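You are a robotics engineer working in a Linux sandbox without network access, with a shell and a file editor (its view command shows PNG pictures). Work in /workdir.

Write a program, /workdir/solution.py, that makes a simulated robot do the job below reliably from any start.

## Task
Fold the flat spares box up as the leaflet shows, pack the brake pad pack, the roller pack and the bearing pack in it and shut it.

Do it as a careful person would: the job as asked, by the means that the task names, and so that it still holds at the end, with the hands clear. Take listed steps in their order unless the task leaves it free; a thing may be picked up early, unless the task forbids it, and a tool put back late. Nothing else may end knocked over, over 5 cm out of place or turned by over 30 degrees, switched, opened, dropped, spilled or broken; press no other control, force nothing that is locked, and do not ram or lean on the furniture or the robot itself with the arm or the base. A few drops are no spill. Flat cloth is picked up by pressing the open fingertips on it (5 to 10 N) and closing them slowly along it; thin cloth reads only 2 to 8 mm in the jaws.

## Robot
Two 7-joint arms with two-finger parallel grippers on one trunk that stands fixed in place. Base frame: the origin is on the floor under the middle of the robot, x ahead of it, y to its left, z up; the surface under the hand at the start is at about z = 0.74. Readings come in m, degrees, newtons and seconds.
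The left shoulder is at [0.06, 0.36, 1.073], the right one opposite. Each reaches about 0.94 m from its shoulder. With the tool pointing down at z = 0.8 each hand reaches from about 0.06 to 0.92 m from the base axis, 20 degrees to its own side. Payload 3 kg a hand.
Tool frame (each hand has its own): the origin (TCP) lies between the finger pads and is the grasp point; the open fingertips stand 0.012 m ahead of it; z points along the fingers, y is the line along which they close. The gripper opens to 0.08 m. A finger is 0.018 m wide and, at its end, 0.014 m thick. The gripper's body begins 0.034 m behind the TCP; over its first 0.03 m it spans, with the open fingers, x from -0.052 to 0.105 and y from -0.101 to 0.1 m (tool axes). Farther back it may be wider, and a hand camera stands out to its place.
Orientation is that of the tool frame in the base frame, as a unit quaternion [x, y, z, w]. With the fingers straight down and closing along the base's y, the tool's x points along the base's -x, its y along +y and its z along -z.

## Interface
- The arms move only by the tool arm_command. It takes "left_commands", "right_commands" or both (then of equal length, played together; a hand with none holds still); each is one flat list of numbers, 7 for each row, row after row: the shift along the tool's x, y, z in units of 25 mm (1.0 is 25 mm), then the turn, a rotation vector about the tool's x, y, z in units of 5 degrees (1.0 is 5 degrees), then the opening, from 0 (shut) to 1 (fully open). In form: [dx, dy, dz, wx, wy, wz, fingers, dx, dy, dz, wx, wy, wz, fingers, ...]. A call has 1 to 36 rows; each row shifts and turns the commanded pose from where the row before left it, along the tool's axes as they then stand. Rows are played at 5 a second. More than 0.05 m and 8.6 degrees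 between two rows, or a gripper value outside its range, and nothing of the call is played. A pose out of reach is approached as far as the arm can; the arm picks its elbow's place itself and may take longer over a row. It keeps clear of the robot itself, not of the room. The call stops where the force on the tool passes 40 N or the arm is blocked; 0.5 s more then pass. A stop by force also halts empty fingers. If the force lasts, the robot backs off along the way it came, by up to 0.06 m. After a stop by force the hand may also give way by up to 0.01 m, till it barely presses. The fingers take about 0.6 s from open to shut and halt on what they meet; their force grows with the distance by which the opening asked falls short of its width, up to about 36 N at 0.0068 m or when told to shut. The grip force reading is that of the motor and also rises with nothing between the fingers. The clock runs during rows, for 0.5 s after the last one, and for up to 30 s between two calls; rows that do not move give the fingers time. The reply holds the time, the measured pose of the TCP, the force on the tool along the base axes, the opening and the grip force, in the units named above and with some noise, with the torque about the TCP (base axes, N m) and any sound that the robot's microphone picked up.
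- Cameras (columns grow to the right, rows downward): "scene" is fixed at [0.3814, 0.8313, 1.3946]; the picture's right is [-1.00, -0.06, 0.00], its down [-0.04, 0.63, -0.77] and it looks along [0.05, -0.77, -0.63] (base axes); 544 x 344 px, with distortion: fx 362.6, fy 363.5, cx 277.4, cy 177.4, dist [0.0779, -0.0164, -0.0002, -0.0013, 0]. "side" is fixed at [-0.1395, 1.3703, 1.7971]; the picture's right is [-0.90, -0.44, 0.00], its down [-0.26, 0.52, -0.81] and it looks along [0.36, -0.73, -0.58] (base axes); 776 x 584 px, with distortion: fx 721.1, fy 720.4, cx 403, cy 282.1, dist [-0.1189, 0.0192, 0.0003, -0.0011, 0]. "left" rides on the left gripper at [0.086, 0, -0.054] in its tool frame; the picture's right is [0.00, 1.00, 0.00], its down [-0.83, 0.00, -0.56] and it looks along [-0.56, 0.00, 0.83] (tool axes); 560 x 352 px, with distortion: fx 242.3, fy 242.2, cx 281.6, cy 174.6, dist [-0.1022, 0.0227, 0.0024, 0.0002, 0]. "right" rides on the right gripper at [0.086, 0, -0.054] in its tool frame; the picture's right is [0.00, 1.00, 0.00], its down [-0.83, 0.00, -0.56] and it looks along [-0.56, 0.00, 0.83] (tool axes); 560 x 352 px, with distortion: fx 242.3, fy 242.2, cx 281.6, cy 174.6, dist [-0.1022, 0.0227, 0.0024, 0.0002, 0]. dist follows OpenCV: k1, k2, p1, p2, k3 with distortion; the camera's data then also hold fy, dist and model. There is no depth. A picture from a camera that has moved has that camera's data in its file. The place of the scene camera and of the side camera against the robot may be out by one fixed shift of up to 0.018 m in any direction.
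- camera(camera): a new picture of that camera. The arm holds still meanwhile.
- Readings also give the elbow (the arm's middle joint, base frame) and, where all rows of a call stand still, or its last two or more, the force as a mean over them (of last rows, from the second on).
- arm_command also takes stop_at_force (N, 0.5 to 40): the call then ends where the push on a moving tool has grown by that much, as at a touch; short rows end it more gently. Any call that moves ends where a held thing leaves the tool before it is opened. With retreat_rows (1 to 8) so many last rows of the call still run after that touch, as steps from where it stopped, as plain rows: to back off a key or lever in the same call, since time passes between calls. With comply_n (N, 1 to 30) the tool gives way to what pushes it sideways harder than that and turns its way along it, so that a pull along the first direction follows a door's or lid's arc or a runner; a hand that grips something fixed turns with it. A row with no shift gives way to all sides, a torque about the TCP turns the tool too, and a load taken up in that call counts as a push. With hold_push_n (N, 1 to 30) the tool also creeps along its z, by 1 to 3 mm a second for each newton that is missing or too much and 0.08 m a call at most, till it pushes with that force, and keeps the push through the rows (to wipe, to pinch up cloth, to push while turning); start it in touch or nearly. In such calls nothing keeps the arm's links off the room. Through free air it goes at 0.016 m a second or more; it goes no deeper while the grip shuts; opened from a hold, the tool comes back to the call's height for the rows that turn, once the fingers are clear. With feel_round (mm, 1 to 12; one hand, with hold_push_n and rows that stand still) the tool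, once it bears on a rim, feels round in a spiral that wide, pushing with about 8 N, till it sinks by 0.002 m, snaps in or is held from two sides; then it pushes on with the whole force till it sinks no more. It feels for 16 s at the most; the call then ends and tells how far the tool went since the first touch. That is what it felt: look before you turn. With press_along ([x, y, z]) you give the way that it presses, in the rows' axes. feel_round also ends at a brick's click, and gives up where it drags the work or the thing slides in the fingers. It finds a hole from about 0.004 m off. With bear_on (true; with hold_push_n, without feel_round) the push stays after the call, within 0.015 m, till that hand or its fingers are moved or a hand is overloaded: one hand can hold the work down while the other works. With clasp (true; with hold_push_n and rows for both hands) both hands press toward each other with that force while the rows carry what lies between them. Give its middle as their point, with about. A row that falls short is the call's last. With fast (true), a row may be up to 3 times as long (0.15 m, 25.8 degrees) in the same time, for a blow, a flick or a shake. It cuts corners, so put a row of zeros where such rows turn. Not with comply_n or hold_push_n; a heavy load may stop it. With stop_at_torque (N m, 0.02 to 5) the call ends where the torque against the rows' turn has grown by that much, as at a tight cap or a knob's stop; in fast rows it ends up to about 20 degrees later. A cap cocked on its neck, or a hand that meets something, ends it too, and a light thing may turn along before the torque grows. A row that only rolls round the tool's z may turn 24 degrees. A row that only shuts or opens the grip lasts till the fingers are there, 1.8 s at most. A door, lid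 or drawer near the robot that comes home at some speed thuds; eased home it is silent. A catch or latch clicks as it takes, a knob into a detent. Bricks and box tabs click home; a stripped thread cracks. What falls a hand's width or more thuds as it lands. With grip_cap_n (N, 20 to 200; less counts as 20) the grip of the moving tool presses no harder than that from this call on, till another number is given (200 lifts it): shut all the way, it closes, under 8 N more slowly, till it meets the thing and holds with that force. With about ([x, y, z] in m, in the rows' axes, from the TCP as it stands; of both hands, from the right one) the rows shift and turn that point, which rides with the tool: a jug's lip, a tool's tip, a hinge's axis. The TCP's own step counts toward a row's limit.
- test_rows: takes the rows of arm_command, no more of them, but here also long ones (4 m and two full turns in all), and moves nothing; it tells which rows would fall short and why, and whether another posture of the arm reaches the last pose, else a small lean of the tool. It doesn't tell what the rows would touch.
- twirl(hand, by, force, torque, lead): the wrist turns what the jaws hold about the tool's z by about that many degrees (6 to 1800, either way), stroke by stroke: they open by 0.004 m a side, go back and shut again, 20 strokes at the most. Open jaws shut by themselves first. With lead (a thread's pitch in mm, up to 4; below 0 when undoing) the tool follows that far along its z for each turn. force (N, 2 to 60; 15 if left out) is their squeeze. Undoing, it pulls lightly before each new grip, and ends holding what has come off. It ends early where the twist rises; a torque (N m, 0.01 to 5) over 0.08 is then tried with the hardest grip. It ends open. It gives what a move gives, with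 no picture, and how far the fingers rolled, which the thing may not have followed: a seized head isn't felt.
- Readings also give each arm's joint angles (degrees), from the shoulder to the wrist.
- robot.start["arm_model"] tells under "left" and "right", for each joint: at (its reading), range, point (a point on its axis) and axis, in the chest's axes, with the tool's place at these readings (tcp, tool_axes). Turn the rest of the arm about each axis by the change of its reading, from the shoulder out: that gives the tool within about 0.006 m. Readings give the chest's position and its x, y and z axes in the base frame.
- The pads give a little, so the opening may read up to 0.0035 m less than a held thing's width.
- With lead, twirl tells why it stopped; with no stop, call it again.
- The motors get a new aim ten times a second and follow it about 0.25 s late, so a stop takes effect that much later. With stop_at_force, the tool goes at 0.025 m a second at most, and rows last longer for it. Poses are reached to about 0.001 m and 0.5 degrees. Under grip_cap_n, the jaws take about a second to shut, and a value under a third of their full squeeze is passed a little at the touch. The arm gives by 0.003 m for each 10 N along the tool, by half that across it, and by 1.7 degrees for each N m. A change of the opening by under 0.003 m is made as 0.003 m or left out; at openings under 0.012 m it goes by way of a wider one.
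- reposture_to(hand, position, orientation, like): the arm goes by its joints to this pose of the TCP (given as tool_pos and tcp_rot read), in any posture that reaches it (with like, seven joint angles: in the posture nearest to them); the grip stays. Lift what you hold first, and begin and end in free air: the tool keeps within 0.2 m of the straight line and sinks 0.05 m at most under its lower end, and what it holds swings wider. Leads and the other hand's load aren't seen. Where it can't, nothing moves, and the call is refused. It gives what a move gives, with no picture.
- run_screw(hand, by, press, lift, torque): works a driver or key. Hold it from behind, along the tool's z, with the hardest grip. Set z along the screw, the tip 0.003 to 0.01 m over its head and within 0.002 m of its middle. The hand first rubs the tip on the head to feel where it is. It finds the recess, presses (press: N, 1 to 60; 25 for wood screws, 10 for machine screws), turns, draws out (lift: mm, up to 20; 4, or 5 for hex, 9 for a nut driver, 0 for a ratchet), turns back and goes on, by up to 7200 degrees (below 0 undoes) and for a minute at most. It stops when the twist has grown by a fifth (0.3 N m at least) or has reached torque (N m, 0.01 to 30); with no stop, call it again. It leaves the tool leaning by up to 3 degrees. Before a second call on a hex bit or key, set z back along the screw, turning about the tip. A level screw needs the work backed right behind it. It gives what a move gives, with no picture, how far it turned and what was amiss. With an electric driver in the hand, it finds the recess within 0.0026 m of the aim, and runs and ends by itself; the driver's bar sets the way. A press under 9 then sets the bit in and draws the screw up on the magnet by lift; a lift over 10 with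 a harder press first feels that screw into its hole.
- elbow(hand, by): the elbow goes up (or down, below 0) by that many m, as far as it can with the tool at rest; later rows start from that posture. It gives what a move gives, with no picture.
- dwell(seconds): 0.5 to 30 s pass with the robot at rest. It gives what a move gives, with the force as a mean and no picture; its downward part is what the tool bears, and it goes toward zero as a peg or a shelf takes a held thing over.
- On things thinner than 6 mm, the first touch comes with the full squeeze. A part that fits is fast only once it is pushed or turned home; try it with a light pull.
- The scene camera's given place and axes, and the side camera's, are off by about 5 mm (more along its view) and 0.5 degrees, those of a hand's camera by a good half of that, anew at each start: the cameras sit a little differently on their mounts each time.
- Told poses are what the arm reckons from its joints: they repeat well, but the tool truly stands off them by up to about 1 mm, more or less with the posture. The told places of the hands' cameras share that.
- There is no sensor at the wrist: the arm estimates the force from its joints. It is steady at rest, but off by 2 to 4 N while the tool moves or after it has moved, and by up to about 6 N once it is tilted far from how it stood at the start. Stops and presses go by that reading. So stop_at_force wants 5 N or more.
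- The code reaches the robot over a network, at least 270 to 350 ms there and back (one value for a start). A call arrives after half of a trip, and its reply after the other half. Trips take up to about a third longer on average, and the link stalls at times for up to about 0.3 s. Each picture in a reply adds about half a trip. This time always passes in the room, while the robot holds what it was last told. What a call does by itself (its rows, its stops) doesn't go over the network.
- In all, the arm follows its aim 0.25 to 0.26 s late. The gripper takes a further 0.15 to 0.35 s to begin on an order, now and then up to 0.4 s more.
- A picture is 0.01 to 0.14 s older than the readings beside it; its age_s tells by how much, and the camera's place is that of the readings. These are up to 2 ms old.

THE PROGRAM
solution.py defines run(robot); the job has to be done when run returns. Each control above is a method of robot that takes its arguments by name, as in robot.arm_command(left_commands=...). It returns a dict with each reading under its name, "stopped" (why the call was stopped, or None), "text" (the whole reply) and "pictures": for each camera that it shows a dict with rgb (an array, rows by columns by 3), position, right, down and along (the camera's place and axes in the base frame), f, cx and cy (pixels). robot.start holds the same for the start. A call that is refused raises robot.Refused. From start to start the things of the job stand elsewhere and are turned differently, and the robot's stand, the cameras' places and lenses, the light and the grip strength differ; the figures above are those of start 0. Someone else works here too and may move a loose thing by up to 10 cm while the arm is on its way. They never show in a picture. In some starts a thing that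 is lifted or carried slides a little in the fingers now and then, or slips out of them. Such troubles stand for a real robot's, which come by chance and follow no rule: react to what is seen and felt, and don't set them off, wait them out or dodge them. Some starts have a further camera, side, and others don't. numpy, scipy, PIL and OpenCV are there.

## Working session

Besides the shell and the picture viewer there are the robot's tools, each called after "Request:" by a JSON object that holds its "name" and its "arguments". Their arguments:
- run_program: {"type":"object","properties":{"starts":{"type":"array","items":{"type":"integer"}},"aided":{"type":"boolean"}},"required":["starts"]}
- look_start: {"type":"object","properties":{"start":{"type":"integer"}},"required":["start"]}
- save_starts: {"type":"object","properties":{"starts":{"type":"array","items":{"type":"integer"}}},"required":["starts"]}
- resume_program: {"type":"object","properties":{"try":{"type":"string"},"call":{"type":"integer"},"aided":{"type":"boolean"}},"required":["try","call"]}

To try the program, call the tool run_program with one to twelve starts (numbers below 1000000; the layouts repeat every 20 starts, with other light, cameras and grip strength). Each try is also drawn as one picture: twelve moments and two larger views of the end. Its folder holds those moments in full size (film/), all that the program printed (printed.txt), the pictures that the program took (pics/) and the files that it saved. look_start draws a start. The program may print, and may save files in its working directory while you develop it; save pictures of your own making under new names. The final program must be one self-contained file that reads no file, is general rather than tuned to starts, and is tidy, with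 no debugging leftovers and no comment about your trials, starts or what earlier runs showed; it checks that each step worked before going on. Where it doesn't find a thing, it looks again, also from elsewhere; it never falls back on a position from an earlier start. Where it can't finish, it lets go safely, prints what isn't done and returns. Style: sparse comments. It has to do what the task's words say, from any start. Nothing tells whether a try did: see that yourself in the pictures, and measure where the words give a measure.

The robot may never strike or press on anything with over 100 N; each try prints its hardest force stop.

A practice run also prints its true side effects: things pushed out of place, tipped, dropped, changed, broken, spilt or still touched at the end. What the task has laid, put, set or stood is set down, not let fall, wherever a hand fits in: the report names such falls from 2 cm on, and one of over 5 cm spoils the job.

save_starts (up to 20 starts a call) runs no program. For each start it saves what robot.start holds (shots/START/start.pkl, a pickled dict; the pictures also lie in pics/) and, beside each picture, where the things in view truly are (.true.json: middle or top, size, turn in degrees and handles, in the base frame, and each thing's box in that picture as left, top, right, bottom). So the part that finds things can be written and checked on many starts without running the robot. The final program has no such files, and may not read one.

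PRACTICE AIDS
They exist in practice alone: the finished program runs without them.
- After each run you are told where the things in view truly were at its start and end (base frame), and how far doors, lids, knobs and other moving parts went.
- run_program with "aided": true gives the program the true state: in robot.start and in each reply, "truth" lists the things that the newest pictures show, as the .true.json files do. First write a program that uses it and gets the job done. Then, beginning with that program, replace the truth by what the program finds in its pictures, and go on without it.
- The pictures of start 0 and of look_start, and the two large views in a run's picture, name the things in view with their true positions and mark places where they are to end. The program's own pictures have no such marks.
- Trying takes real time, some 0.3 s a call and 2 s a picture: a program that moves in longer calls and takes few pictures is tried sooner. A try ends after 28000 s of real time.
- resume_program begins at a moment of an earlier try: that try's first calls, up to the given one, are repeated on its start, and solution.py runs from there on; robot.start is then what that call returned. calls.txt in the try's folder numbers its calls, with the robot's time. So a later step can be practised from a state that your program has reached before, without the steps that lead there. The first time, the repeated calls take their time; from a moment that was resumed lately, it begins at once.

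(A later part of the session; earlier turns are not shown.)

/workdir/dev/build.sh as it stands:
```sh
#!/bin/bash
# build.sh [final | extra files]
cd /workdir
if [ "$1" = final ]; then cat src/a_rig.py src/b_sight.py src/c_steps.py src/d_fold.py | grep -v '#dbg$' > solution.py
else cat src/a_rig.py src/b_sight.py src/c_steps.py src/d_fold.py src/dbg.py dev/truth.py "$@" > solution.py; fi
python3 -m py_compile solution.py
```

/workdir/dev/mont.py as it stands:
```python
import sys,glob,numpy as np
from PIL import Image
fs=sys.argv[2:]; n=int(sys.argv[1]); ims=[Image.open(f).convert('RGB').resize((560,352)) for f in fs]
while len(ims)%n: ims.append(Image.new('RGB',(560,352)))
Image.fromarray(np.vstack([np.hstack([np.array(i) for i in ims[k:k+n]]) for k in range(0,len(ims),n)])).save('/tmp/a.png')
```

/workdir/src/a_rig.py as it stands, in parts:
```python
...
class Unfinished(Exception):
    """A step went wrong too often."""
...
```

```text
truly, parts that move: flat spares box right side turns from 90 (shut) to 0 (open) degrees: 0 at the start, 0 to 156.2 on the way, 89.6 at the end; flat spares box right back ear turns from 90 (shut) to 0 (open) degrees: 0 at the start, -61.7 to 157.8 on the way, 89.5 at the end; flat spares box back wall turns from 90 (shut) to 0 (open) degrees: -0 at the start, -0.5 to 90.5 on the way, 87.6 at the end; flat spares box right front ear turns from 90 (shut) to 0 (open) degrees: -0 at the start, -63.1 to 137.8 on the way, 89.6 at the end; flat spares box front wall turns from 90 (shut) to 0 (open) degrees: -0 at the start, -0.1 to 91.1 on the way, 89.5 at the end; flat spares box wall top turns from 90 (shut) to 0 (open) degrees: -0 at the start, -1.1 to 94.1 on the way, 89.7 at the end; flat spares box left side turns from 90 (shut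) to 0 (open) degrees: 0 at the start, 0 to 158 on the way, 89.6 at the end; flat spares box inner wall turns from 90 (shut) to 0 (open) degrees: -0 at the start, -0.7 to 118.6 on the way, 90.6 at the end
Not done yet: slide the blank within reach of both hands (stopped in row 13 (left hand): the force on the tool passed its limit at 40 N (the readings are from after the stop); the commanded pose is now the measured one).
The box is folded, packed and shut.

start 113: the program ran to its end; ended at 1002 s after 454 calls; force stops 1, the hardest at 40 N; side effects: none; picture: runs/092_start113/film.png
truly, at the start (base frame, m): flat spares box middle [0.402, 0.223, 0.741], turned 4.0 degrees; brake pad pack middle [0.291, -0.12, 0.75], turned -78.0 degrees; flat spares box inside top [0.402, 0.224, 0.743], turned 4.0 degrees; roller pack middle [0.446, -0.044, 0.75], turned -167.0 degrees; bearing pack middle [0.475, -0.149, 0.749], turned -132.0 degrees; flat spares box right back ear middle [0.512, 0.343, 0.741], turned to 0.0 degrees (shut 90.0, open 0.0); flat spares box right side middle [0.52, 0.231, 0.741], turned to 0.0 degrees (shut 90.0, open 0.0); flat spares box back wall middle [0.394, 0.336, 0.741], turned to -0.0 degrees (shut 90.0, open 0.0); flat spares box right lid wing middle [0.494, 0.454, 0.741], turned to 0.0 degrees (shut 90.0, open 0.0); flat spares box lid middle [0.387, 0.444, 0.741], turned to 0.0 degrees (shut 90.0, open 0.0); flat spares box right front ear middle [0.527, 0.119, 0.741], turned to -0.0 degrees (shut 90.0, open 0.0); leaflet middle [0.749, 0.195, 0.873], turned -99.0 degrees; flat spares box left back ear middle [0.277, 0.327, 0.741], turned to 0.0 degrees (shut 90.0, open 0.0); flat spares box front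 wall middle [0.41, 0.11, 0.741], turned to -0.0 degrees (shut 90.0, open 0.0); flat spares box left side middle [0.284, 0.215, 0.741], turned to 0.0 degrees (shut 90.0, open 0.0); flat spares box left lid wing middle [0.279, 0.44, 0.741], turned to 0.0 degrees (shut 90.0, open 0.0)
truly, at the end (base frame, m): flat spares box middle [0.481, 0.011, 0.741], turned 8.0 degrees; brake pad pack middle [0.512, -0.011, 0.753], turned -81.0 degrees; flat spares box inside top [0.48, 0.013, 0.743], turned 8.0 degrees; roller pack middle [0.442, -0.01, 0.753], turned -171.0 degrees; bearing pack middle [0.476, 0.059, 0.752], turned -82.0 degrees; flat spares box wall top middle [0.492, -0.071, 0.795], turned to 89.0 degrees (shut 90.0, open 0.0); flat spares box front wall middle [0.493, -0.075, 0.768], turned to 89.5 degrees (shut 90.0, open 0.0); flat spares box inner wall middle [0.492, -0.068, 0.769], turned to 91.1 degrees (shut 90.0, open 0.0); flat spares box lid flap middle [0.491, -0.064, 0.771], turned to 85.8 degrees (shut 90.0, open 0.0); flat spares box left front ear middle [0.431, -0.08, 0.768], turned to 89.6 degrees (shut 90.0, open 0.0); flat spares box right front ear middle [0.554, -0.063, 0.768], turned to 89.6 degrees (shut 90.0, open 0.0); flat spares box lid middle [0.48, 0.018, 0.794], turned to 93.0 degrees (shut 90.0, open 0.0); flat spares box left lid wing middle [0.394, 0.003, 0.773], turned to 90.4 degrees (shut 90.0, open 0.0); flat spares box right lid wing middle [0.567, 0.027, 0.773], turned to 88.7 degrees (shut 90.0, open 0.0); flat spares box left side middle [0.39, -0.002, 0.768], turned to 89.4 degrees (shut 90.0, open 0.0); flat spares box right side middle [0.572, 0.024, 0.768], turned to 89.4 degrees (shut 90.0, open 0.0)
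truly, parts that move: flat spares box right back ear turns from 90 (shut) to 0 (open) degrees: 0 at the start, -60.9 to 157.5 on the way, 89.6 at the end; flat spares box right side turns from 90 (shut) to 0 (open) degrees: 0 at the start, 0 to 156.2 on the way, 89.4 at the end; flat spares box back wall turns from 90 (shut) to 0 (open) degrees: -0 at the start, -0.3 to 90.5 on the way, 87.7 at the end; flat spares box right lid wing turns from 90 (shut) to 0 (open) degrees: 0 at the start, 0 to 149.9 on the way, 88.7 at the end; flat spares box lid turns from 90 (shut) to 0 (open) degrees: 0 at the start, -1.1 to 93.1 on the way, 93 at the end; flat spares box right front ear turns from 90 (shut) to 0 (open) degrees: -0 at the start, -63.2 to 137.9 on the way, 89.6 at the end; flat spares box left back ear turns from 90 (shut) to 0 (open) degrees: 0 at the start, -69.1 to 157.1 on the way, 89.6 at the end; flat spares box front wall turns from 90 (shut) to 0 (open) degrees: -0 at the start, -0.1 to 91.2 on the way, 89.5 at the end
Not done yet: slide the blank within reach of both hands (stopped in row 17 (left hand): the force on the tool passed its limit at 40 N (the readings are from after the stop); the commanded pose is now the measured one).
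The box is folded, packed and shut.

start 114: the program ran to its end; ended at 920 s after 423 calls; force stops 0; side effects: none; picture: runs/092_start114/film.png
truly, at the start (base frame, m): flat spares box middle [0.435, 0.184, 0.741], turned 8.0 degrees; brake pad pack middle [0.504, -0.212, 0.75], turned 2.0 degrees; flat spares box inside top [0.435, 0.186, 0.743], turned 8.0 degrees; roller pack middle [0.432, -0.12, 0.75], turned 87.0 degrees; bearing pack middle [0.597, -0.23, 0.749], turned -26.0 degrees; flat spares box right side middle [0.552, 0.201, 0.741], turned to 0.0 degrees (shut 90.0, open 0.0); leaflet middle [0.795, 0.276, 0.873], turned -81.0 degrees; flat spares box right back ear middle [0.536, 0.312, 0.741], turned to 0.0 degrees (shut 90.0, open 0.0); flat spares box right front ear middle [0.568, 0.09, 0.741], turned to -0.0 degrees (shut 90.0, open 0.0); flat spares box back wall middle [0.419, 0.296, 0.741], turned to -0.0 degrees (shut 90.0, open 0.0); flat spares box right lid wing middle [0.509, 0.422, 0.741], turned to 0.0 degrees (shut 90.0, open 0.0); flat spares box front wall middle [0.452, 0.072, 0.741], turned to -0.0 degrees (shut 90.0, open 0.0); flat spares box wall top middle [0.456, 0.042, 0.741], turned to -0.0 degrees (shut 90.0, open 0.0); flat spares box lid middle [0.403, 0.403, 0.741], turned to -0.0 degrees (shut 90.0, open 0.0); flat spares box inner wall middle [0.46, 0.013, 0.741], turned to -0.0 degrees (shut 90.0, open 0.0); flat spares box left side middle [0.318, 0.167, 0.741], turned to -0.0 degrees (shut 90.0, open 0.0)
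truly, at the end (base frame, m): flat spares box middle [0.481, 0.01, 0.741], turned 8.0 degrees; brake pad pack middle [0.511, -0.01, 0.753], turned 99.0 degrees; flat spares box inside top [0.481, 0.012, 0.743], turned 8.0 degrees; roller pack middle [0.44, -0.013, 0.753], turned 8.0 degrees; bearing pack middle [0.475, 0.055, 0.752], turned 8.0 degrees; flat spares box wall top middle [0.493, -0.072, 0.795], turned to 89.4 degrees (shut 90.0, open 0.0); flat spares box front wall middle [0.493, -0.076, 0.768], turned to 89.5 degrees (shut 90.0, open 0.0); flat spares box lid flap middle [0.492, -0.065, 0.771], turned to 85.8 degrees (shut 90.0, open 0.0); flat spares box inner wall middle [0.492, -0.069, 0.768], turned to 90.9 degrees (shut 90.0, open 0.0); flat spares box left front ear middle [0.431, -0.081, 0.768], turned to 89.6 degrees (shut 90.0, open 0.0); flat spares box right front ear middle [0.555, -0.063, 0.768], turned to 89.6 degrees (shut 90.0, open 0.0); flat spares box lid middle [0.48, 0.017, 0.794], turned to 92.8 degrees (shut 90.0, open 0.0); flat spares box left lid wing middle [0.395, 0.002, 0.773], turned to 90.6 degrees (shut 90.0, open 0.0); flat spares box right lid wing middle [0.567, 0.026, 0.773], turned to 89.7 degrees (shut 90.0, open 0.0); flat spares box left side middle [0.39, -0.003, 0.768], turned to 89.4 degrees (shut 90.0, open 0.0); flat spares box right side middle [0.572, 0.023, 0.768], turned to 89.4 degrees (shut 90.0, open 0.0)
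truly, parts that move: flat spares box right side turns from 90 (shut) to 0 (open) degrees: 0 at the start, 0 to 156.5 on the way, 89.4 at the end; flat spares box right back ear turns from 90 (shut) to 0 (open) degrees: 0 at the start, -61.6 to 156.8 on the way, 89.5 at the end; flat spares box right front ear turns from 90 (shut) to 0 (open) degrees: -0 at the start, -64.3 to 139.5 on the way, 89.6 at the end; flat spares box back wall turns from 90 (shut) to 0 (open) degrees: -0 at the start, -0.4 to 90.5 on the way, 87.6 at the end; flat spares box right lid wing turns from 90 (shut) to 0 (open) degrees: 0 at the start, 0 to 151.8 on the way, 89.7 at the end; flat spares box front wall turns from 90 (shut) to 0 (open) degrees: -0 at the start, -0.5 to 91.3 on the way, 89.5 at the end; flat spares box wall top turns from 90 (shut) to 0 (open) degrees: -0 at the start, -1.1 to 91 on the way, 89.4 at the end; flat spares box lid turns from 90 (shut) to 0 (open) degrees: -0 at the start, -1.1 to 93 on the way, 92.8 at the end
The box is folded, packed and shut.

start 115: the program ran to its end; ended at 977 s after 445 calls; force stops 1, the hardest at 40 N; side effects: none; picture: runs/092_start115/film.png
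truly, at the start (base frame, m): flat spares box middle [0.442, 0.039, 0.741], turned 9.0 degrees; brake pad pack middle [0.362, -0.223, 0.75], turned 39.0 degrees; flat spares box inside top [0.442, 0.04, 0.743], turned 9.0 degrees; roller pack middle [0.494, -0.35, 0.75], turned 38.0 degrees; bearing pack middle [0.524, -0.194, 0.749], turned 177.0 degrees; flat spares box right back ear middle [0.54, 0.169, 0.741], turned to 0.0 degrees (shut 90.0, open 0.0); flat spares box back wall middle [0.424, 0.151, 0.741], turned to -0.0 degrees (shut 90.0, open 0.0); flat spares box right side middle [0.559, 0.058, 0.741], turned to 0.0 degrees (shut 90.0, open 0.0); flat spares box right lid wing middle [0.512, 0.278, 0.741], turned to 0.0 degrees (shut 90.0, open 0.0); flat spares box lid middle [0.406, 0.257, 0.741], turned to 0.0 degrees (shut 90.0, open 0.0); leaflet middle [0.754, 0.231, 0.873], turned -102.0 degrees; flat spares box left back ear middle [0.307, 0.131, 0.741], turned to 0.0 degrees (shut 90.0, open 0.0); flat spares box right front ear middle [0.577, -0.053, 0.741], turned to -0.0 degrees (shut 90.0, open 0.0); flat spares box left side middle [0.325, 0.02, 0.741], turned to 0.0 degrees (shut 90.0, open 0.0); flat spares box front wall middle [0.46, -0.073, 0.741], turned to -0.0 degrees (shut 90.0, open 0.0); flat spares box left lid wing middle [0.3, 0.243, 0.741], turned to 0.0 degrees (shut 90.0, open 0.0)
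truly, at the end (base frame, m): flat spares box middle [0.48, 0.01, 0.741], turned 8.0 degrees; brake pad pack middle [0.51, -0.01, 0.753], turned 98.0 degrees; flat spares box inside top [0.479, 0.012, 0.743], turned 8.0 degrees; roller pack middle [0.44, -0.012, 0.753], turned 8.0 degrees; bearing pack middle [0.472, 0.057, 0.752], turned -173.0 degrees; flat spares box wall top middle [0.491, -0.072, 0.795], turned to 90.4 degrees (shut 90.0, open 0.0); flat spares box front wall middle [0.492, -0.076, 0.768], turned to 89.5 degrees (shut 90.0, open 0.0); flat spares box inner wall middle [0.491, -0.069, 0.768], turned to 90.0 degrees (shut 90.0, open 0.0); flat spares box lid flap middle [0.49, -0.065, 0.77], turned to 85.4 degrees (shut 90.0, open 0.0); flat spares box left front ear middle [0.43, -0.081, 0.768], turned to 89.6 degrees (shut 90.0, open 0.0); flat spares box right front ear middle [0.553, -0.063, 0.768], turned to 89.6 degrees (shut 90.0, open 0.0); flat spares box lid middle [0.479, 0.017, 0.793], turned to 93.2 degrees (shut 90.0, open 0.0); flat spares box left lid wing middle [0.393, 0.002, 0.773], turned to 90.1 degrees (shut 90.0, open 0.0); flat spares box right lid wing middle [0.565, 0.027, 0.773], turned to 89.3 degrees (shut 90.0, open 0.0); flat spares box left side middle [0.389, -0.003, 0.768], turned to 89.6 degrees (shut 90.0, open 0.0); flat spares box right side middle [0.57, 0.023, 0.768], turned to 89.6 degrees (shut 90.0, open 0.0)
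truly, parts that move: flat spares box right back ear turns from 90 (shut) to 0 (open) degrees: 0 at the start, -61.9 to 156.9 on the way, 89.5 at the end; flat spares box back wall turns from 90 (shut) to 0 (open) degrees: -0 at the start, -0.3 to 90.5 on the way, 87.7 at the end; flat spares box right side turns from 90 (shut) to 0 (open) degrees: 0 at the start, 0 to 156 on the way, 89.6 at the end; flat spares box right lid wing turns from 90 (shut) to 0 (open) degrees: 0 at the start, 0 to 151.4 on the way, 89.3 at the end; flat spares box lid turns from 90 (shut) to 0 (open) degrees: 0 at the start, -1 to 93.2 on the way, 93.2 at the end; flat spares box left back ear turns from 90 (shut) to 0 (open) degrees: 0 at the start, -70 to 157.2 on the way, 89.5 at the end; flat spares box right front ear turns from 90 (shut) to 0 (open) degrees: -0 at the start, -62.5 to 136.7 on the way, 89.6 at the end; flat spares box left side turns from 90 (shut) to 0 (open) degrees: 0 at the start, 0 to 158.3 on the way, 89.6 at the end
Not done yet: fold up the front wall.
Not done yet: fold up the front wall (stopped in row 9 (left hand): the force on the tool passed its limit at 40 N (the readings are from after the stop); the commanded pose is now the measured one).
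The box is folded, packed and shut.

start 116: the program ran to its end; ended at 1281 s after 579 calls; force stops 2, the hardest at 40 N; side effects: none; picture: runs/092_start116/film.png
truly, at the start (base frame, m): flat spares box middle [0.562, 0.112, 0.741], turned -7.0 degrees; brake pad pack middle [0.419, -0.108, 0.75], turned -50.0 degrees; flat spares box inside top [0.562, 0.113, 0.743], turned -7.0 degrees; roller pack middle [0.365, -0.242, 0.75], turned -104.0 degrees; bearing pack middle [0.594, -0.128, 0.749], turned 16.0 degrees; flat spares box left side middle [0.444, 0.126, 0.741], turned to 0.0 degrees (shut 90.0, open 0.0); flat spares box back wall middle [0.576, 0.224, 0.741], turned to -0.0 degrees (shut 90.0, open 0.0); flat spares box left back ear middle [0.459, 0.238, 0.741], turned to 0.0 degrees (shut 90.0, open 0.0); flat spares box front wall middle [0.547, -0.001, 0.741], turned to -0.0 degrees (shut 90.0, open 0.0); flat spares box right side middle [0.679, 0.097, 0.741], turned to 0.0 degrees (shut 90.0, open 0.0); flat spares box left front ear middle [0.43, 0.015, 0.741], turned to -0.0 degrees (shut 90.0, open 0.0); flat spares box wall top middle [0.544, -0.03, 0.741], turned to -0.0 degrees (shut 90.0, open 0.0); flat spares box right back ear middle [0.693, 0.208, 0.741], turned to 0.0 degrees (shut 90.0, open 0.0); flat spares box lid middle [0.589, 0.331, 0.741], turned to 0.0 degrees (shut 90.0, open 0.0); flat spares box left lid wing middle [0.483, 0.348, 0.741], turned to 0.0 degrees (shut 90.0, open 0.0); flat spares box inner wall middle [0.54, -0.06, 0.741], turned to -0.0 degrees (shut 90.0, open 0.0)
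truly, at the end (base frame, m): flat spares box middle [0.481, 0.01, 0.741], turned 8.0 degrees; brake pad pack middle [0.511, -0.009, 0.753], turned -81.0 degrees; flat spares box inside top [0.481, 0.012, 0.743], turned 8.0 degrees; bearing pack middle [0.472, 0.059, 0.752], turned 8.0 degrees; flat spares box wall top middle [0.493, -0.073, 0.795], turned to 90.5 degrees (shut 90.0, open 0.0); flat spares box front wall middle [0.494, -0.076, 0.768], turned to 89.5 degrees (shut 90.0, open 0.0); flat spares box lid flap middle [0.492, -0.065, 0.771], turned to 85.9 degrees (shut 90.0, open 0.0); flat spares box inner wall middle [0.493, -0.069, 0.768], turned to 89.7 degrees (shut 90.0, open 0.0); flat spares box left front ear middle [0.432, -0.082, 0.768], turned to 89.6 degrees (shut 90.0, open 0.0); flat spares box right front ear middle [0.555, -0.063, 0.768], turned to 89.6 degrees (shut 90.0, open 0.0); flat spares box lid middle [0.48, 0.017, 0.794], turned to 92.9 degrees (shut 90.0, open 0.0); flat spares box left lid wing middle [0.394, 0.001, 0.773], turned to 90.0 degrees (shut 90.0, open 0.0); flat spares box right lid wing middle [0.567, 0.027, 0.773], turned to 89.7 degrees (shut 90.0, open 0.0); flat spares box left side middle [0.39, -0.004, 0.768], turned to 89.4 degrees (shut 90.0, open 0.0); flat spares box right side middle [0.572, 0.024, 0.768], turned to 89.4 degrees (shut 90.0, open 0.0); flat spares box back wall middle [0.468, 0.097, 0.768], turned to 87.6 degrees (shut 90.0, open 0.0)
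truly, parts that move: flat spares box left side turns from 90 (shut) to 0 (open) degrees: 0 at the start, 0 to 157.7 on the way, 89.4 at the end; flat spares box back wall turns from 90 (shut) to 0 (open) degrees: -0 at the start, -0.4 to 90.5 on the way, 87.6 at the end; flat spares box left back ear turns from 90 (shut) to 0 (open) degrees: 0 at the start, -68.1 to 159.9 on the way, 89.7 at the end; flat spares box front wall turns from 90 (shut) to 0 (open) degrees: -0 at the start, -0.1 to 90.9 on the way, 89.5 at the end; flat spares box right side turns from 90 (shut) to 0 (open) degrees: 0 at the start, 0 to 156.4 on the way, 89.4 at the end; flat spares box left front ear turns from 90 (shut) to 0 (open) degrees: -0 at the start, -68.1 to 140.1 on the way, 89.6 at the end; flat spares box wall top turns from 90 (shut) to 0 (open) degrees: -0 at the start, -1 to 96.1 on the way, 90.5 at the end; flat spares box right back ear turns from 90 (shut) to 0 (open) degrees: 0 at the start, -61.6 to 157.3 on the way, 89.7 at the end
Not done yet: slide the blank within reach of both hands.
Not done yet: fold up the far side wall.
Not done yet: lock the inner wall.
Not done yet: lock the inner wall (stopped in row 2 (left hand): the force on the tool passed its limit at 40 N (the readings are from after the stop); the commanded pose is now the measured one).
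Not done yet: lock the inner wall.
Not done yet: lock the inner wall (stopped in row 1 (left hand): the force on the tool passed its limit at 40 N (the readings are from after the stop); the commanded pose is now the measured one).
Not done yet: pack the roller pack (the roller pack is not in the fingers).
The box is folded, packed and shut.

start 117: the program ran to its end; ended at 947 s after 422 calls; force stops 0; side effects: none; picture: runs/092_start117/film.png
truly, at the start (base frame, m): flat spares box middle [0.474, 0.135, 0.741], turned 18.0 degrees; brake pad pack middle [0.646, -0.158, 0.75], turned 177.0 degrees; flat spares box inside top [0.473, 0.136, 0.743], turned 18.0 degrees; roller pack middle [0.632, -0.271, 0.75], turned -142.0 degrees; bearing pack middle [0.676, -0.081, 0.749], turned -84.0 degrees; flat spares box right back ear middle [0.551, 0.278, 0.741], turned to 0.0 degrees (shut 90.0, open 0.0); flat spares box back wall middle [0.439, 0.242, 0.741], turned to -0.0 degrees (shut 90.0, open 0.0); flat spares box right side middle [0.586, 0.171, 0.741], turned to 0.0 degrees (shut 90.0, open 0.0); flat spares box right lid wing middle [0.507, 0.382, 0.741], turned to 0.0 degrees (shut 90.0, open 0.0); flat spares box lid middle [0.406, 0.345, 0.741], turned to -0.0 degrees (shut 90.0, open 0.0); flat spares box left back ear middle [0.327, 0.205, 0.741], turned to 0.0 degrees (shut 90.0, open 0.0); flat spares box right front ear middle [0.621, 0.064, 0.741], turned to -0.0 degrees (shut 90.0, open 0.0); flat spares box left side middle [0.362, 0.098, 0.741], turned to 0.0 degrees (shut 90.0, open 0.0); flat spares box front wall middle [0.509, 0.027, 0.741], turned to -0.0 degrees (shut 90.0, open 0.0); flat spares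 box left lid wing middle [0.302, 0.315, 0.741], turned to 0.0 degrees (shut 90.0, open 0.0); flat spares box wall top middle [0.518, -0.002, 0.741], turned to -0.0 degrees (shut 90.0, open 0.0)
truly, at the end (base frame, m): flat spares box middle [0.484, 0.012, 0.741], turned 8.0 degrees; brake pad pack middle [0.515, -0.009, 0.753], turned -82.0 degrees; flat spares box inside top [0.484, 0.013, 0.743], turned 8.0 degrees; roller pack middle [0.444, -0.011, 0.753], turned -171.0 degrees; bearing pack middle [0.478, 0.058, 0.752], turned -82.0 degrees; flat spares box wall top middle [0.496, -0.071, 0.795], turned to 90.2 degrees (shut 90.0, open 0.0); flat spares box front wall middle [0.496, -0.074, 0.768], turned to 89.5 degrees (shut 90.0, open 0.0); flat spares box lid flap middle [0.495, -0.063, 0.771], turned to 85.8 degrees (shut 90.0, open 0.0); flat spares box inner wall middle [0.496, -0.068, 0.768], turned to 89.9 degrees (shut 90.0, open 0.0); flat spares box left front ear middle [0.434, -0.08, 0.768], turned to 89.6 degrees (shut 90.0, open 0.0); flat spares box right front ear middle [0.558, -0.062, 0.768], turned to 89.6 degrees (shut 90.0, open 0.0); flat spares box lid middle [0.483, 0.019, 0.794], turned to 92.9 degrees (shut 90.0, open 0.0); flat spares box left lid wing middle [0.397, 0.003, 0.773], turned to 89.3 degrees (shut 90.0, open 0.0); flat spares box right lid wing middle [0.57, 0.028, 0.773], turned to 88.9 degrees (shut 90.0, open 0.0); flat spares box left side middle [0.393, -0.002, 0.768], turned to 89.4 degrees (shut 90.0, open 0.0); flat spares box right side middle [0.575, 0.025, 0.768], turned to 89.4 degrees (shut 90.0, open 0.0)
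truly, parts that move: flat spares box right back ear turns from 90 (shut) to 0 (open) degrees: 0 at the start, -62 to 158.8 on the way, 89.5 at the end; flat spares box back wall turns from 90 (shut) to 0 (open) degrees: -0 at the start, -0.6 to 90.6 on the way, 87.6 at the end; flat spares box right side turns from 90 (shut) to 0 (open) degrees: 0 at the start, 0 to 155.9 on the way, 89.4 at the end; flat spares box right lid wing turns from 90 (shut) to 0 (open) degrees: 0 at the start, 0 to 150.5 on the way, 88.9 at the end; flat spares box lid turns from 90 (shut) to 0 (open) degrees: -0 at the start, -1.1 to 93 on the way, 92.9 at the end; flat spares box left back ear turns from 90 (shut) to 0 (open) degrees: 0 at the start, -70.4 to 159.7 on the way, 89.5 at the end; flat spares box right front ear turns from 90 (shut) to 0 (open) degrees: -0 at the start, -62.4 to 138.2 on the way, 89.6 at the end; flat spares box left side turns from 90 (shut) to 0 (open) degrees: 0 at the start, 0 to 158.4 on the way, 89.4 at the end
Not done yet: move the bearing pack out of the way (the bearing pack is not in the fingers).
The box is folded, packed and shut.

start 118: the program ran to its end; ended at 986 s after 430 calls; force stops 0; side effects: none; picture: runs/092_start118/film.png
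truly, at the start (base frame, m): flat spares box middle [0.482, 0.086, 0.741], turned -1.0 degrees; brake pad pack middle [0.347, -0.121, 0.75], turned 165.0 degrees; flat spares box inside top [0.482, 0.087, 0.743], turned -1.0 degrees; roller pack middle [0.425, -0.21, 0.75], turned 160.0 degrees; bearing pack middle [0.293, -0.207, 0.749], turned -84.0 degrees; flat spares box right side middle [0.6, 0.083, 0.742], turned to 0.0 degrees (shut 90.0, open 0.0); flat spares box back wall middle [0.485, 0.199, 0.741], turned to -0.0 degrees (shut 90.0, open 0.0); flat spares box right back ear middle [0.603, 0.196, 0.742], turned to 0.0 degrees (shut 90.0, open 0.0); flat spares box front wall middle [0.48, -0.028, 0.741], turned to 0.0 degrees (shut 90.0, open 0.0); flat spares box left side middle [0.364, 0.088, 0.741], turned to 0.0 degrees (shut 90.0, open 0.0); flat spares box right front ear middle [0.598, -0.029, 0.741], turned to 0.0 degrees (shut 90.0, open 0.0); flat spares box wall top middle [0.479, -0.057, 0.741], turned to 0.0 degrees (shut 90.0, open 0.0); flat spares box left back ear middle [0.367, 0.201, 0.742], turned to 0.0 degrees (shut 90.0, open 0.0); flat spares box inner wall middle [0.478, -0.087, 0.741], turned to 0.0 degrees (shut 90.0, open 0.0); leaflet middle [0.748, 0.276, 0.873], turned -84.0 degrees; flat spares box left front ear middle [0.362, -0.024, 0.741], turned to 0.0 degrees (shut 90.0, open 0.0)
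truly, at the end (base frame, m): flat spares box middle [0.48, 0.01, 0.741], turned 8.0 degrees; brake pad pack middle [0.51, -0.01, 0.753], turned -81.0 degrees; flat spares box inside top [0.48, 0.012, 0.743], turned 8.0 degrees; flat spares box wall top middle [0.492, -0.072, 0.795], turned to 89.4 degrees (shut 90.0, open 0.0); flat spares box front wall middle [0.492, -0.075, 0.768], turned to 89.5 degrees (shut 90.0, open 0.0); flat spares box lid flap middle [0.49, -0.064, 0.771], turned to 85.6 degrees (shut 90.0, open 0.0); flat spares box inner wall middle [0.491, -0.069, 0.768], turned to 91.0 degrees (shut 90.0, open 0.0); flat spares box right front ear middle [0.553, -0.063, 0.768], turned to 89.6 degrees (shut 90.0, open 0.0); flat spares box left front ear middle [0.43, -0.081, 0.768], turned to 89.6 degrees (shut 90.0, open 0.0); flat spares box lid middle [0.479, 0.018, 0.794], turned to 92.9 degrees (shut 90.0, open 0.0); flat spares box right lid wing middle [0.565, 0.027, 0.773], turned to 89.6 degrees (shut 90.0, open 0.0); flat spares box left lid wing middle [0.393, 0.002, 0.773], turned to 90.8 degrees (shut 90.0, open 0.0); flat spares box right side middle [0.571, 0.023, 0.768], turned to 89.5 degrees (shut 90.0, open 0.0); flat spares box left side middle [0.389, -0.002, 0.768], turned to 89.5 degrees (shut 90.0, open 0.0); flat spares box back wall middle [0.467, 0.097, 0.768], turned to 87.6 degrees (shut 90.0, open 0.0); flat spares box right back ear middle [0.53, 0.102, 0.768], turned to 89.5 degrees (shut 90.0, open 0.0)
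truly, parts that move: flat spares box right side turns from 90 (shut) to 0 (open) degrees: 0 at the start, 0 to 156.2 on the way, 89.5 at the end; flat spares box back wall turns from 90 (shut) to 0 (open) degrees: -0 at the start, -1.6 to 90.5 on the way, 87.6 at the end; flat spares box right back ear turns from 90 (shut) to 0 (open) degrees: 0 at the start, -61.8 to 156 on the way, 89.5 at the end; flat spares box front wall turns from 90 (shut) to 0 (open) degrees: 0 at the start, -0.3 to 91.1 on the way, 89.5 at the end; flat spares box left side turns from 90 (shut) to 0 (open) degrees: 0 at the start, 0 to 158 on the way, 89.5 at the end; flat spares box right front ear turns from 90 (shut) to 0 (open) degrees: 0 at the start, -63.1 to 138.2 on the way, 89.6 at the end; flat spares box wall top turns from 90 (shut) to 0 (open) degrees: 0 at the start, -1.1 to 93.2 on the way, 89.4 at the end; flat spares box left back ear turns from 90 (shut) to 0 (open) degrees: 0 at the start, -69 to 156.4 on the way, 89.5 at the end
The box is folded, packed and shut.

start 119: the program ran to its end; ended at 1035 s after 491 calls; force stops 1, the hardest at 40 N; side effects: none; picture: runs/092_start119/film.png
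truly, at the start (base frame, m): flat spares box middle [0.398, 0.117, 0.741], turned -20.0 degrees; brake pad pack middle [0.326, -0.133, 0.75], turned 146.0 degrees; flat spares box inside top [0.399, 0.119, 0.743], turned -20.0 degrees; roller pack middle [0.535, -0.197, 0.75], turned 93.0 degrees; bearing pack middle [0.61, 0.044, 0.749], turned 178.0 degrees; leaflet middle [0.779, 0.248, 0.873], turned -90.0 degrees; flat spares box right lid wing middle [0.577, 0.291, 0.741], turned to 0.0 degrees (shut 90.0, open 0.0); flat spares box lid middle [0.474, 0.325, 0.741], turned to 0.0 degrees (shut 90.0, open 0.0); flat spares box lid flap middle [0.51, 0.422, 0.741], turned to 0.0 degrees (shut 90.0, open 0.0); flat spares box right back ear middle [0.548, 0.182, 0.741], turned to 0.0 degrees (shut 90.0, open 0.0); flat spares box back wall middle [0.437, 0.224, 0.741], turned to -0.0 degrees (shut 90.0, open 0.0); flat spares box left lid wing middle [0.374, 0.365, 0.741], turned to 0.0 degrees (shut 90.0, open 0.0); flat spares box right front ear middle [0.47, -0.029, 0.741], turned to -0.0 degrees (shut 90.0, open 0.0); flat spares box right side middle [0.509, 0.077, 0.741], turned to 0.0 degrees (shut 90.0, open 0.0); flat spares box left back ear middle [0.326, 0.264, 0.741], turned to 0.0 degrees (shut 90.0, open 0.0); flat spares box inner wall middle [0.339, -0.045, 0.741], turned to -0.0 degrees (shut 90.0, open 0.0)
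truly, at the end (base frame, m): flat spares box middle [0.483, 0.011, 0.741], turned 8.0 degrees; brake pad pack middle [0.513, -0.012, 0.753], turned 98.0 degrees; flat spares box inside top [0.483, 0.012, 0.743], turned 8.0 degrees; roller pack middle [0.444, -0.011, 0.753], turned 8.0 degrees; bearing pack middle [0.477, 0.057, 0.752], turned -172.0 degrees; flat spares box wall top middle [0.495, -0.072, 0.795], turned to 89.5 degrees (shut 90.0, open 0.0); flat spares box front wall middle [0.495, -0.075, 0.768], turned to 89.5 degrees (shut 90.0, open 0.0); flat spares box inner wall middle [0.494, -0.069, 0.768], turned to 90.8 degrees (shut 90.0, open 0.0); flat spares box lid flap middle [0.493, -0.064, 0.77], turned to 85.6 degrees (shut 90.0, open 0.0); flat spares box left front ear middle [0.433, -0.081, 0.768], turned to 89.6 degrees (shut 90.0, open 0.0); flat spares box right front ear middle [0.556, -0.063, 0.768], turned to 89.6 degrees (shut 90.0, open 0.0); flat spares box lid middle [0.482, 0.018, 0.793], turned to 93.0 degrees (shut 90.0, open 0.0); flat spares box left lid wing middle [0.396, 0.002, 0.773], turned to 89.1 degrees (shut 90.0, open 0.0); flat spares box right lid wing middle [0.569, 0.027, 0.773], turned to 89.2 degrees (shut 90.0, open 0.0); flat spares box left side middle [0.392, -0.002, 0.768], turned to 89.4 degrees (shut 90.0, open 0.0); flat spares box right side middle [0.574, 0.023, 0.768], turned to 89.4 degrees (shut 90.0, open 0.0)
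truly, parts that move: flat spares box right lid wing turns from 90 (shut) to 0 (open) degrees: 0 at the start, 0 to 151 on the way, 89.2 at the end; flat spares box lid turns from 90 (shut) to 0 (open) degrees: 0 at the start, -1.1 to 93.1 on the way, 93 at the end; flat spares box lid flap turns from 90 (shut) to 0 (open) degrees: 0 at the start, -0.1 to 111.3 on the way, 85.6 at the end; flat spares box right back ear turns from 90 (shut) to 0 (open) degrees: 0 at the start, -61.9 to 158 on the way, 89.5 at the end; flat spares box back wall turns from 90 (shut) to 0 (open) degrees: -0 at the start, -0.1 to 90.5 on the way, 87.6 at the end; flat spares box left lid wing turns from 90 (shut) to 0 (open) degrees: 0 at the start, 0 to 150.7 on the way, 89.1 at the end; flat spares box right front ear turns from 90 (shut) to 0 (open) degrees: -0 at the start, -63.2 to 137.2 on the way, 89.6 at the end; flat spares box right side turns from 90 (shut) to 0 (open) degrees: 0 at the start, 0 to 156.2 on the way, 89.4 at the end
Not done yet: fold up the near side wall.
Not done yet: fold up the front wall (stopped in row 9 (left hand): the force on the tool passed its limit at 40 N (the readings are from after the stop); the commanded pose is now the measured one).
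Not done yet: fold up the near wing.
The box is folded, packed and shut.
```

```bash
cd /workdir; cp solution.py /workdir/dev/final_092.py; last(){ ls runs/092_start$1/pics/*_right.png | tail -$2 | head -1; }; python3 dev/mont.py 2 $(last 116 4) $(last 118 4); ls runs/092_start116/pics | grep png | tr '\n' ' ' | sed 's/.png//g' | cut -c1-900; echo; ls runs/092_start110/pics | grep png | tr '\n' ' ' | sed 's/.png//g' | cut -c1-900; sed -n 200,203p runs/092_start110/calls.txt
```

```text
000_left 000_right 000_scene 000_side 009_left 010_right 014_left 015_right 021_right 024_right 036_right 041_right 044_right 056_right 058_left 059_right 073_left 074_right 077_left 078_right 089_left 090_right 095_left 096_right 118_left 122_left 123_right 144_left 152_left 153_right 156_left 157_right 178_right 185_left 186_right 191_left 193_right 211_left 212_right 215_left 216_right 233_left 234_right 236_left 237_right 263_right 270_left 271_right 273_left 274_right 318_left 319_right 325_left 326_right 345_left 346_right 396_left 397_right 402_left 403_right 423_left 424_right 427_left 428_right 438_left 439_right 441_left 442_right 461_right 467_left 468_right 471_left 472_right 491_left 498_left 499_right 503_left 504_right 522_left 529_left 530_right 533_left 534_right 540_left 541_right 544_right 546_right 556_right 559_right 561_right 569_right 574_right 576_right 586_right 

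000_left 000_right 000_scene 000_side 009_left 010_right 014_left 015_right 020_right 023_right 035_right 039_left 040_right 052_left 053_right 058_left 059_right 082_left 091_left 092_right 096_left 097_right 119_right 123_left 124_right 145_right 153_left 154_right 159_left 160_right 178_left 179_right 182_left 183_right 200_left 201_right 204_left 205_right 234_right 241_left 242_right 246_left 247_right 257_left 258_right 264_left 265_right 275_left 276_right 280_left 281_right 291_left 292_right 296_left 297_right 307_left 308_right 310_left 311_right 337_left 338_right 342_left 343_right 353_left 354_right 356_left 357_right 375_right 379_left 380_right 398_right 404_left 405_right 408_left 409_right 427_left 434_left 435_right 439_left 440_right 459_left 465_left 466_right 469_left 470_right 477_left 478_right 481_right 483_right 492_right 496_right 498_right 508_right 512_right 5
200 438.6 s camera
201 439.1 s camera
202 441.3 s arm_command
203 442.8 s arm_command
```

View /tmp/a.png

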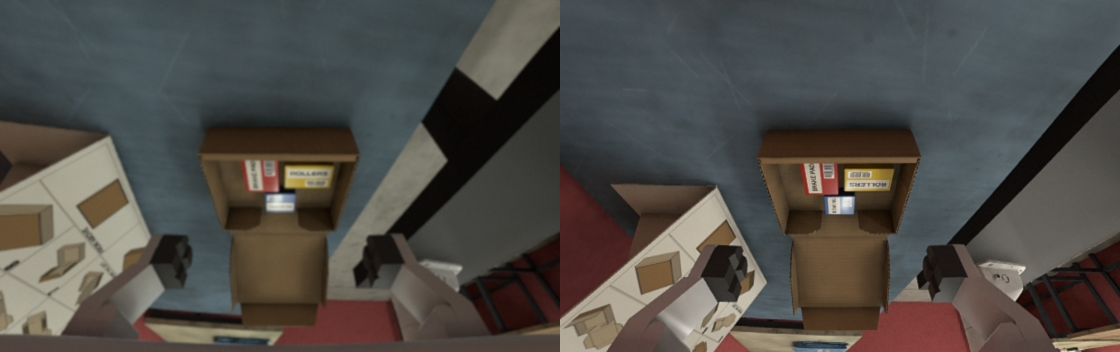

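```bash
cd /workdir; P=runs/092_start110/pics; Q=runs/092_start116/pics; python3 dev/mont.py 3 $P/234_right.png $P/242_right.png $P/276_right.png $P/308_right.png $Q/274_right.png $Q/319_right.png $Q/346_right.png $Q/397_right.png $Q/424_right.png
```

```text
(no output)
```

View /tmp/a.png

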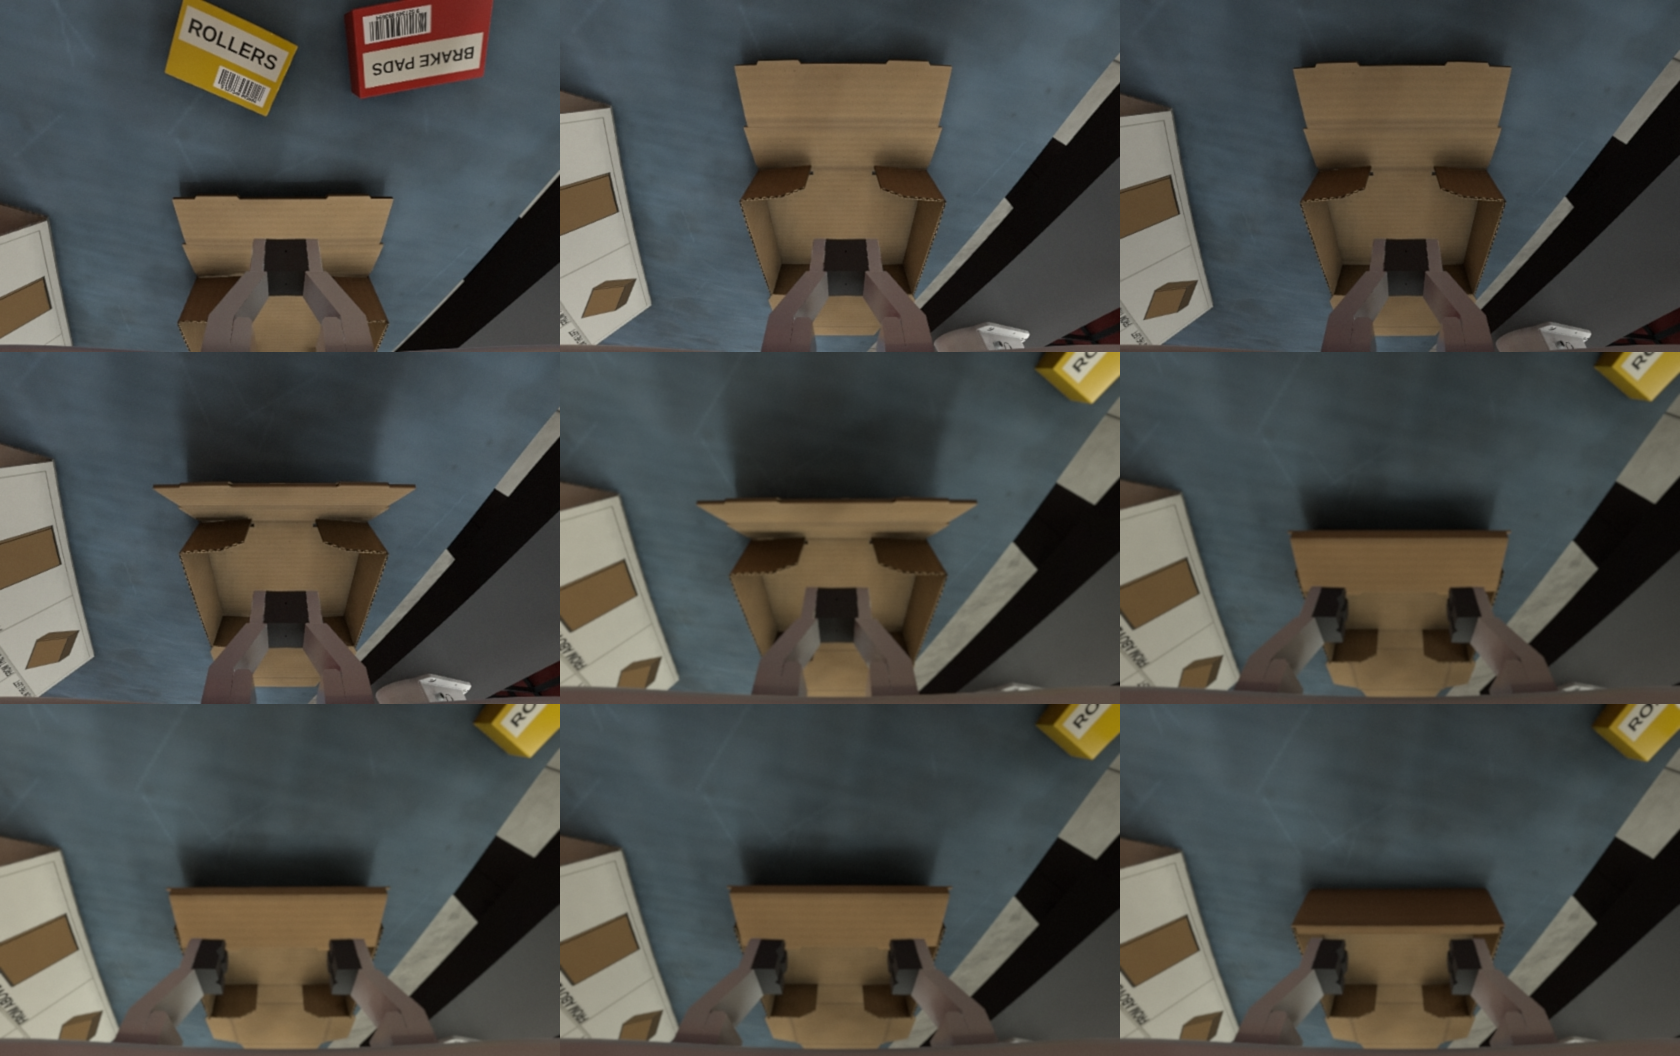

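```bash
cd /workdir; cat > /tmp/body.py <<'E'

def raise_back_wall(job): raise Unfinished('cut')
E
dev/build.sh /tmp/body.py; for s in 21 22 23 24 25 26 27 28 29 30; do sed -n '/== fold up the front/,/== lock/p' runs/087_start$s/trace.txt | grep "lift\|LOOK" | sed 's/LOOK.*err//; s/  lift right lev//; s/ z [-0-9.]*//; s/give.*//; s/[nf][fb]e [-+0-9]*//g' | tr '\n' '|' | cut -c1-200; echo; done
```

```text
 [ 0.4 -0.2  0. ] fw 0+2| -0.0 edge -2.0 | -0.0 edge 0.4 | [-0.   0.6  0.2] fw 11-0| [ 0.4 -0.8  0. ] fw 40+1|

 [-0.9 -0.6 -0.1] fw 0+2| 0.9 edge -1.2 | 0.9 edge 0.2 | [-0.7 -0.1 -0. ] fw 10+0| [-1.1 -0.6 -0. ] fw 46+3|

 [-0.3 -0.9  0. ] fw 0+1| 0.4 edge -1.7 | 0.4 edge 0.2 | [-1.4  0.1  0.1] fw 10+1| [-0.1 -0.9  0.1] fw 44+4|

 [-0.7 -0.4  0.1]  fw 0+2| 0.5 edge -1.2 | 0.5 edge 0.2 | [-0.8 -0.3  0.2]  fw 10+0| [-0.7 -0.5  0.2] fw 41+3|

 [ 0.3 -0.4 -0.1] fw 0+2| 0.5 edge -1.4 | 0.5 edge 0.3 | [-0.4 -0.1  0. ] fw 11-0| [ 0.3 -0.5 -0. ] fw 40+4|

 [-0.3 -0.6 -0. ] fw 0+2| 0.3 edge -1.8 | 0.3 edge 0.3 | [-0.4  0.4 -0. ] fw 10+0| [-0.3 -0.5  0. ] fw 40+3|

 [-0.2  0.4 -0.1] fw 0+1| 0.3 edge -1.1 | 0.3 edge 0.2 | [-0.5  1.8 -0.1] fw 10+1| [-0.4  0.4 -0.1] fw 41+4 wt 4-4|

 [ 0.2 -0.8 -0.1] fw 0+2| 0.4 edge -2.4 | 0.4 edge 0.3 | [-0.2  0.2 -0. ] fw 10+0| [-0.3 -1.2 -0.1] fw 41+3|

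 [-0.  -0.4 -0.1] fw 0+1| 0.2 edge -2.0 | 0.2 edge 0.4 | [-0.6  0.6 -0.1] fw 10-0| [ 0.  -0.1 -0.1] fw 41+2|

 [ 0.1 -0.2 -0.1] fw 0+2| 0.2 edge -2.1 | 0.2 edge 0.2 | [-0.7  1.1  0.1] fw 10+2| [-0.3  0.3 -0.2] fw 40+4 wt 4-4|
```

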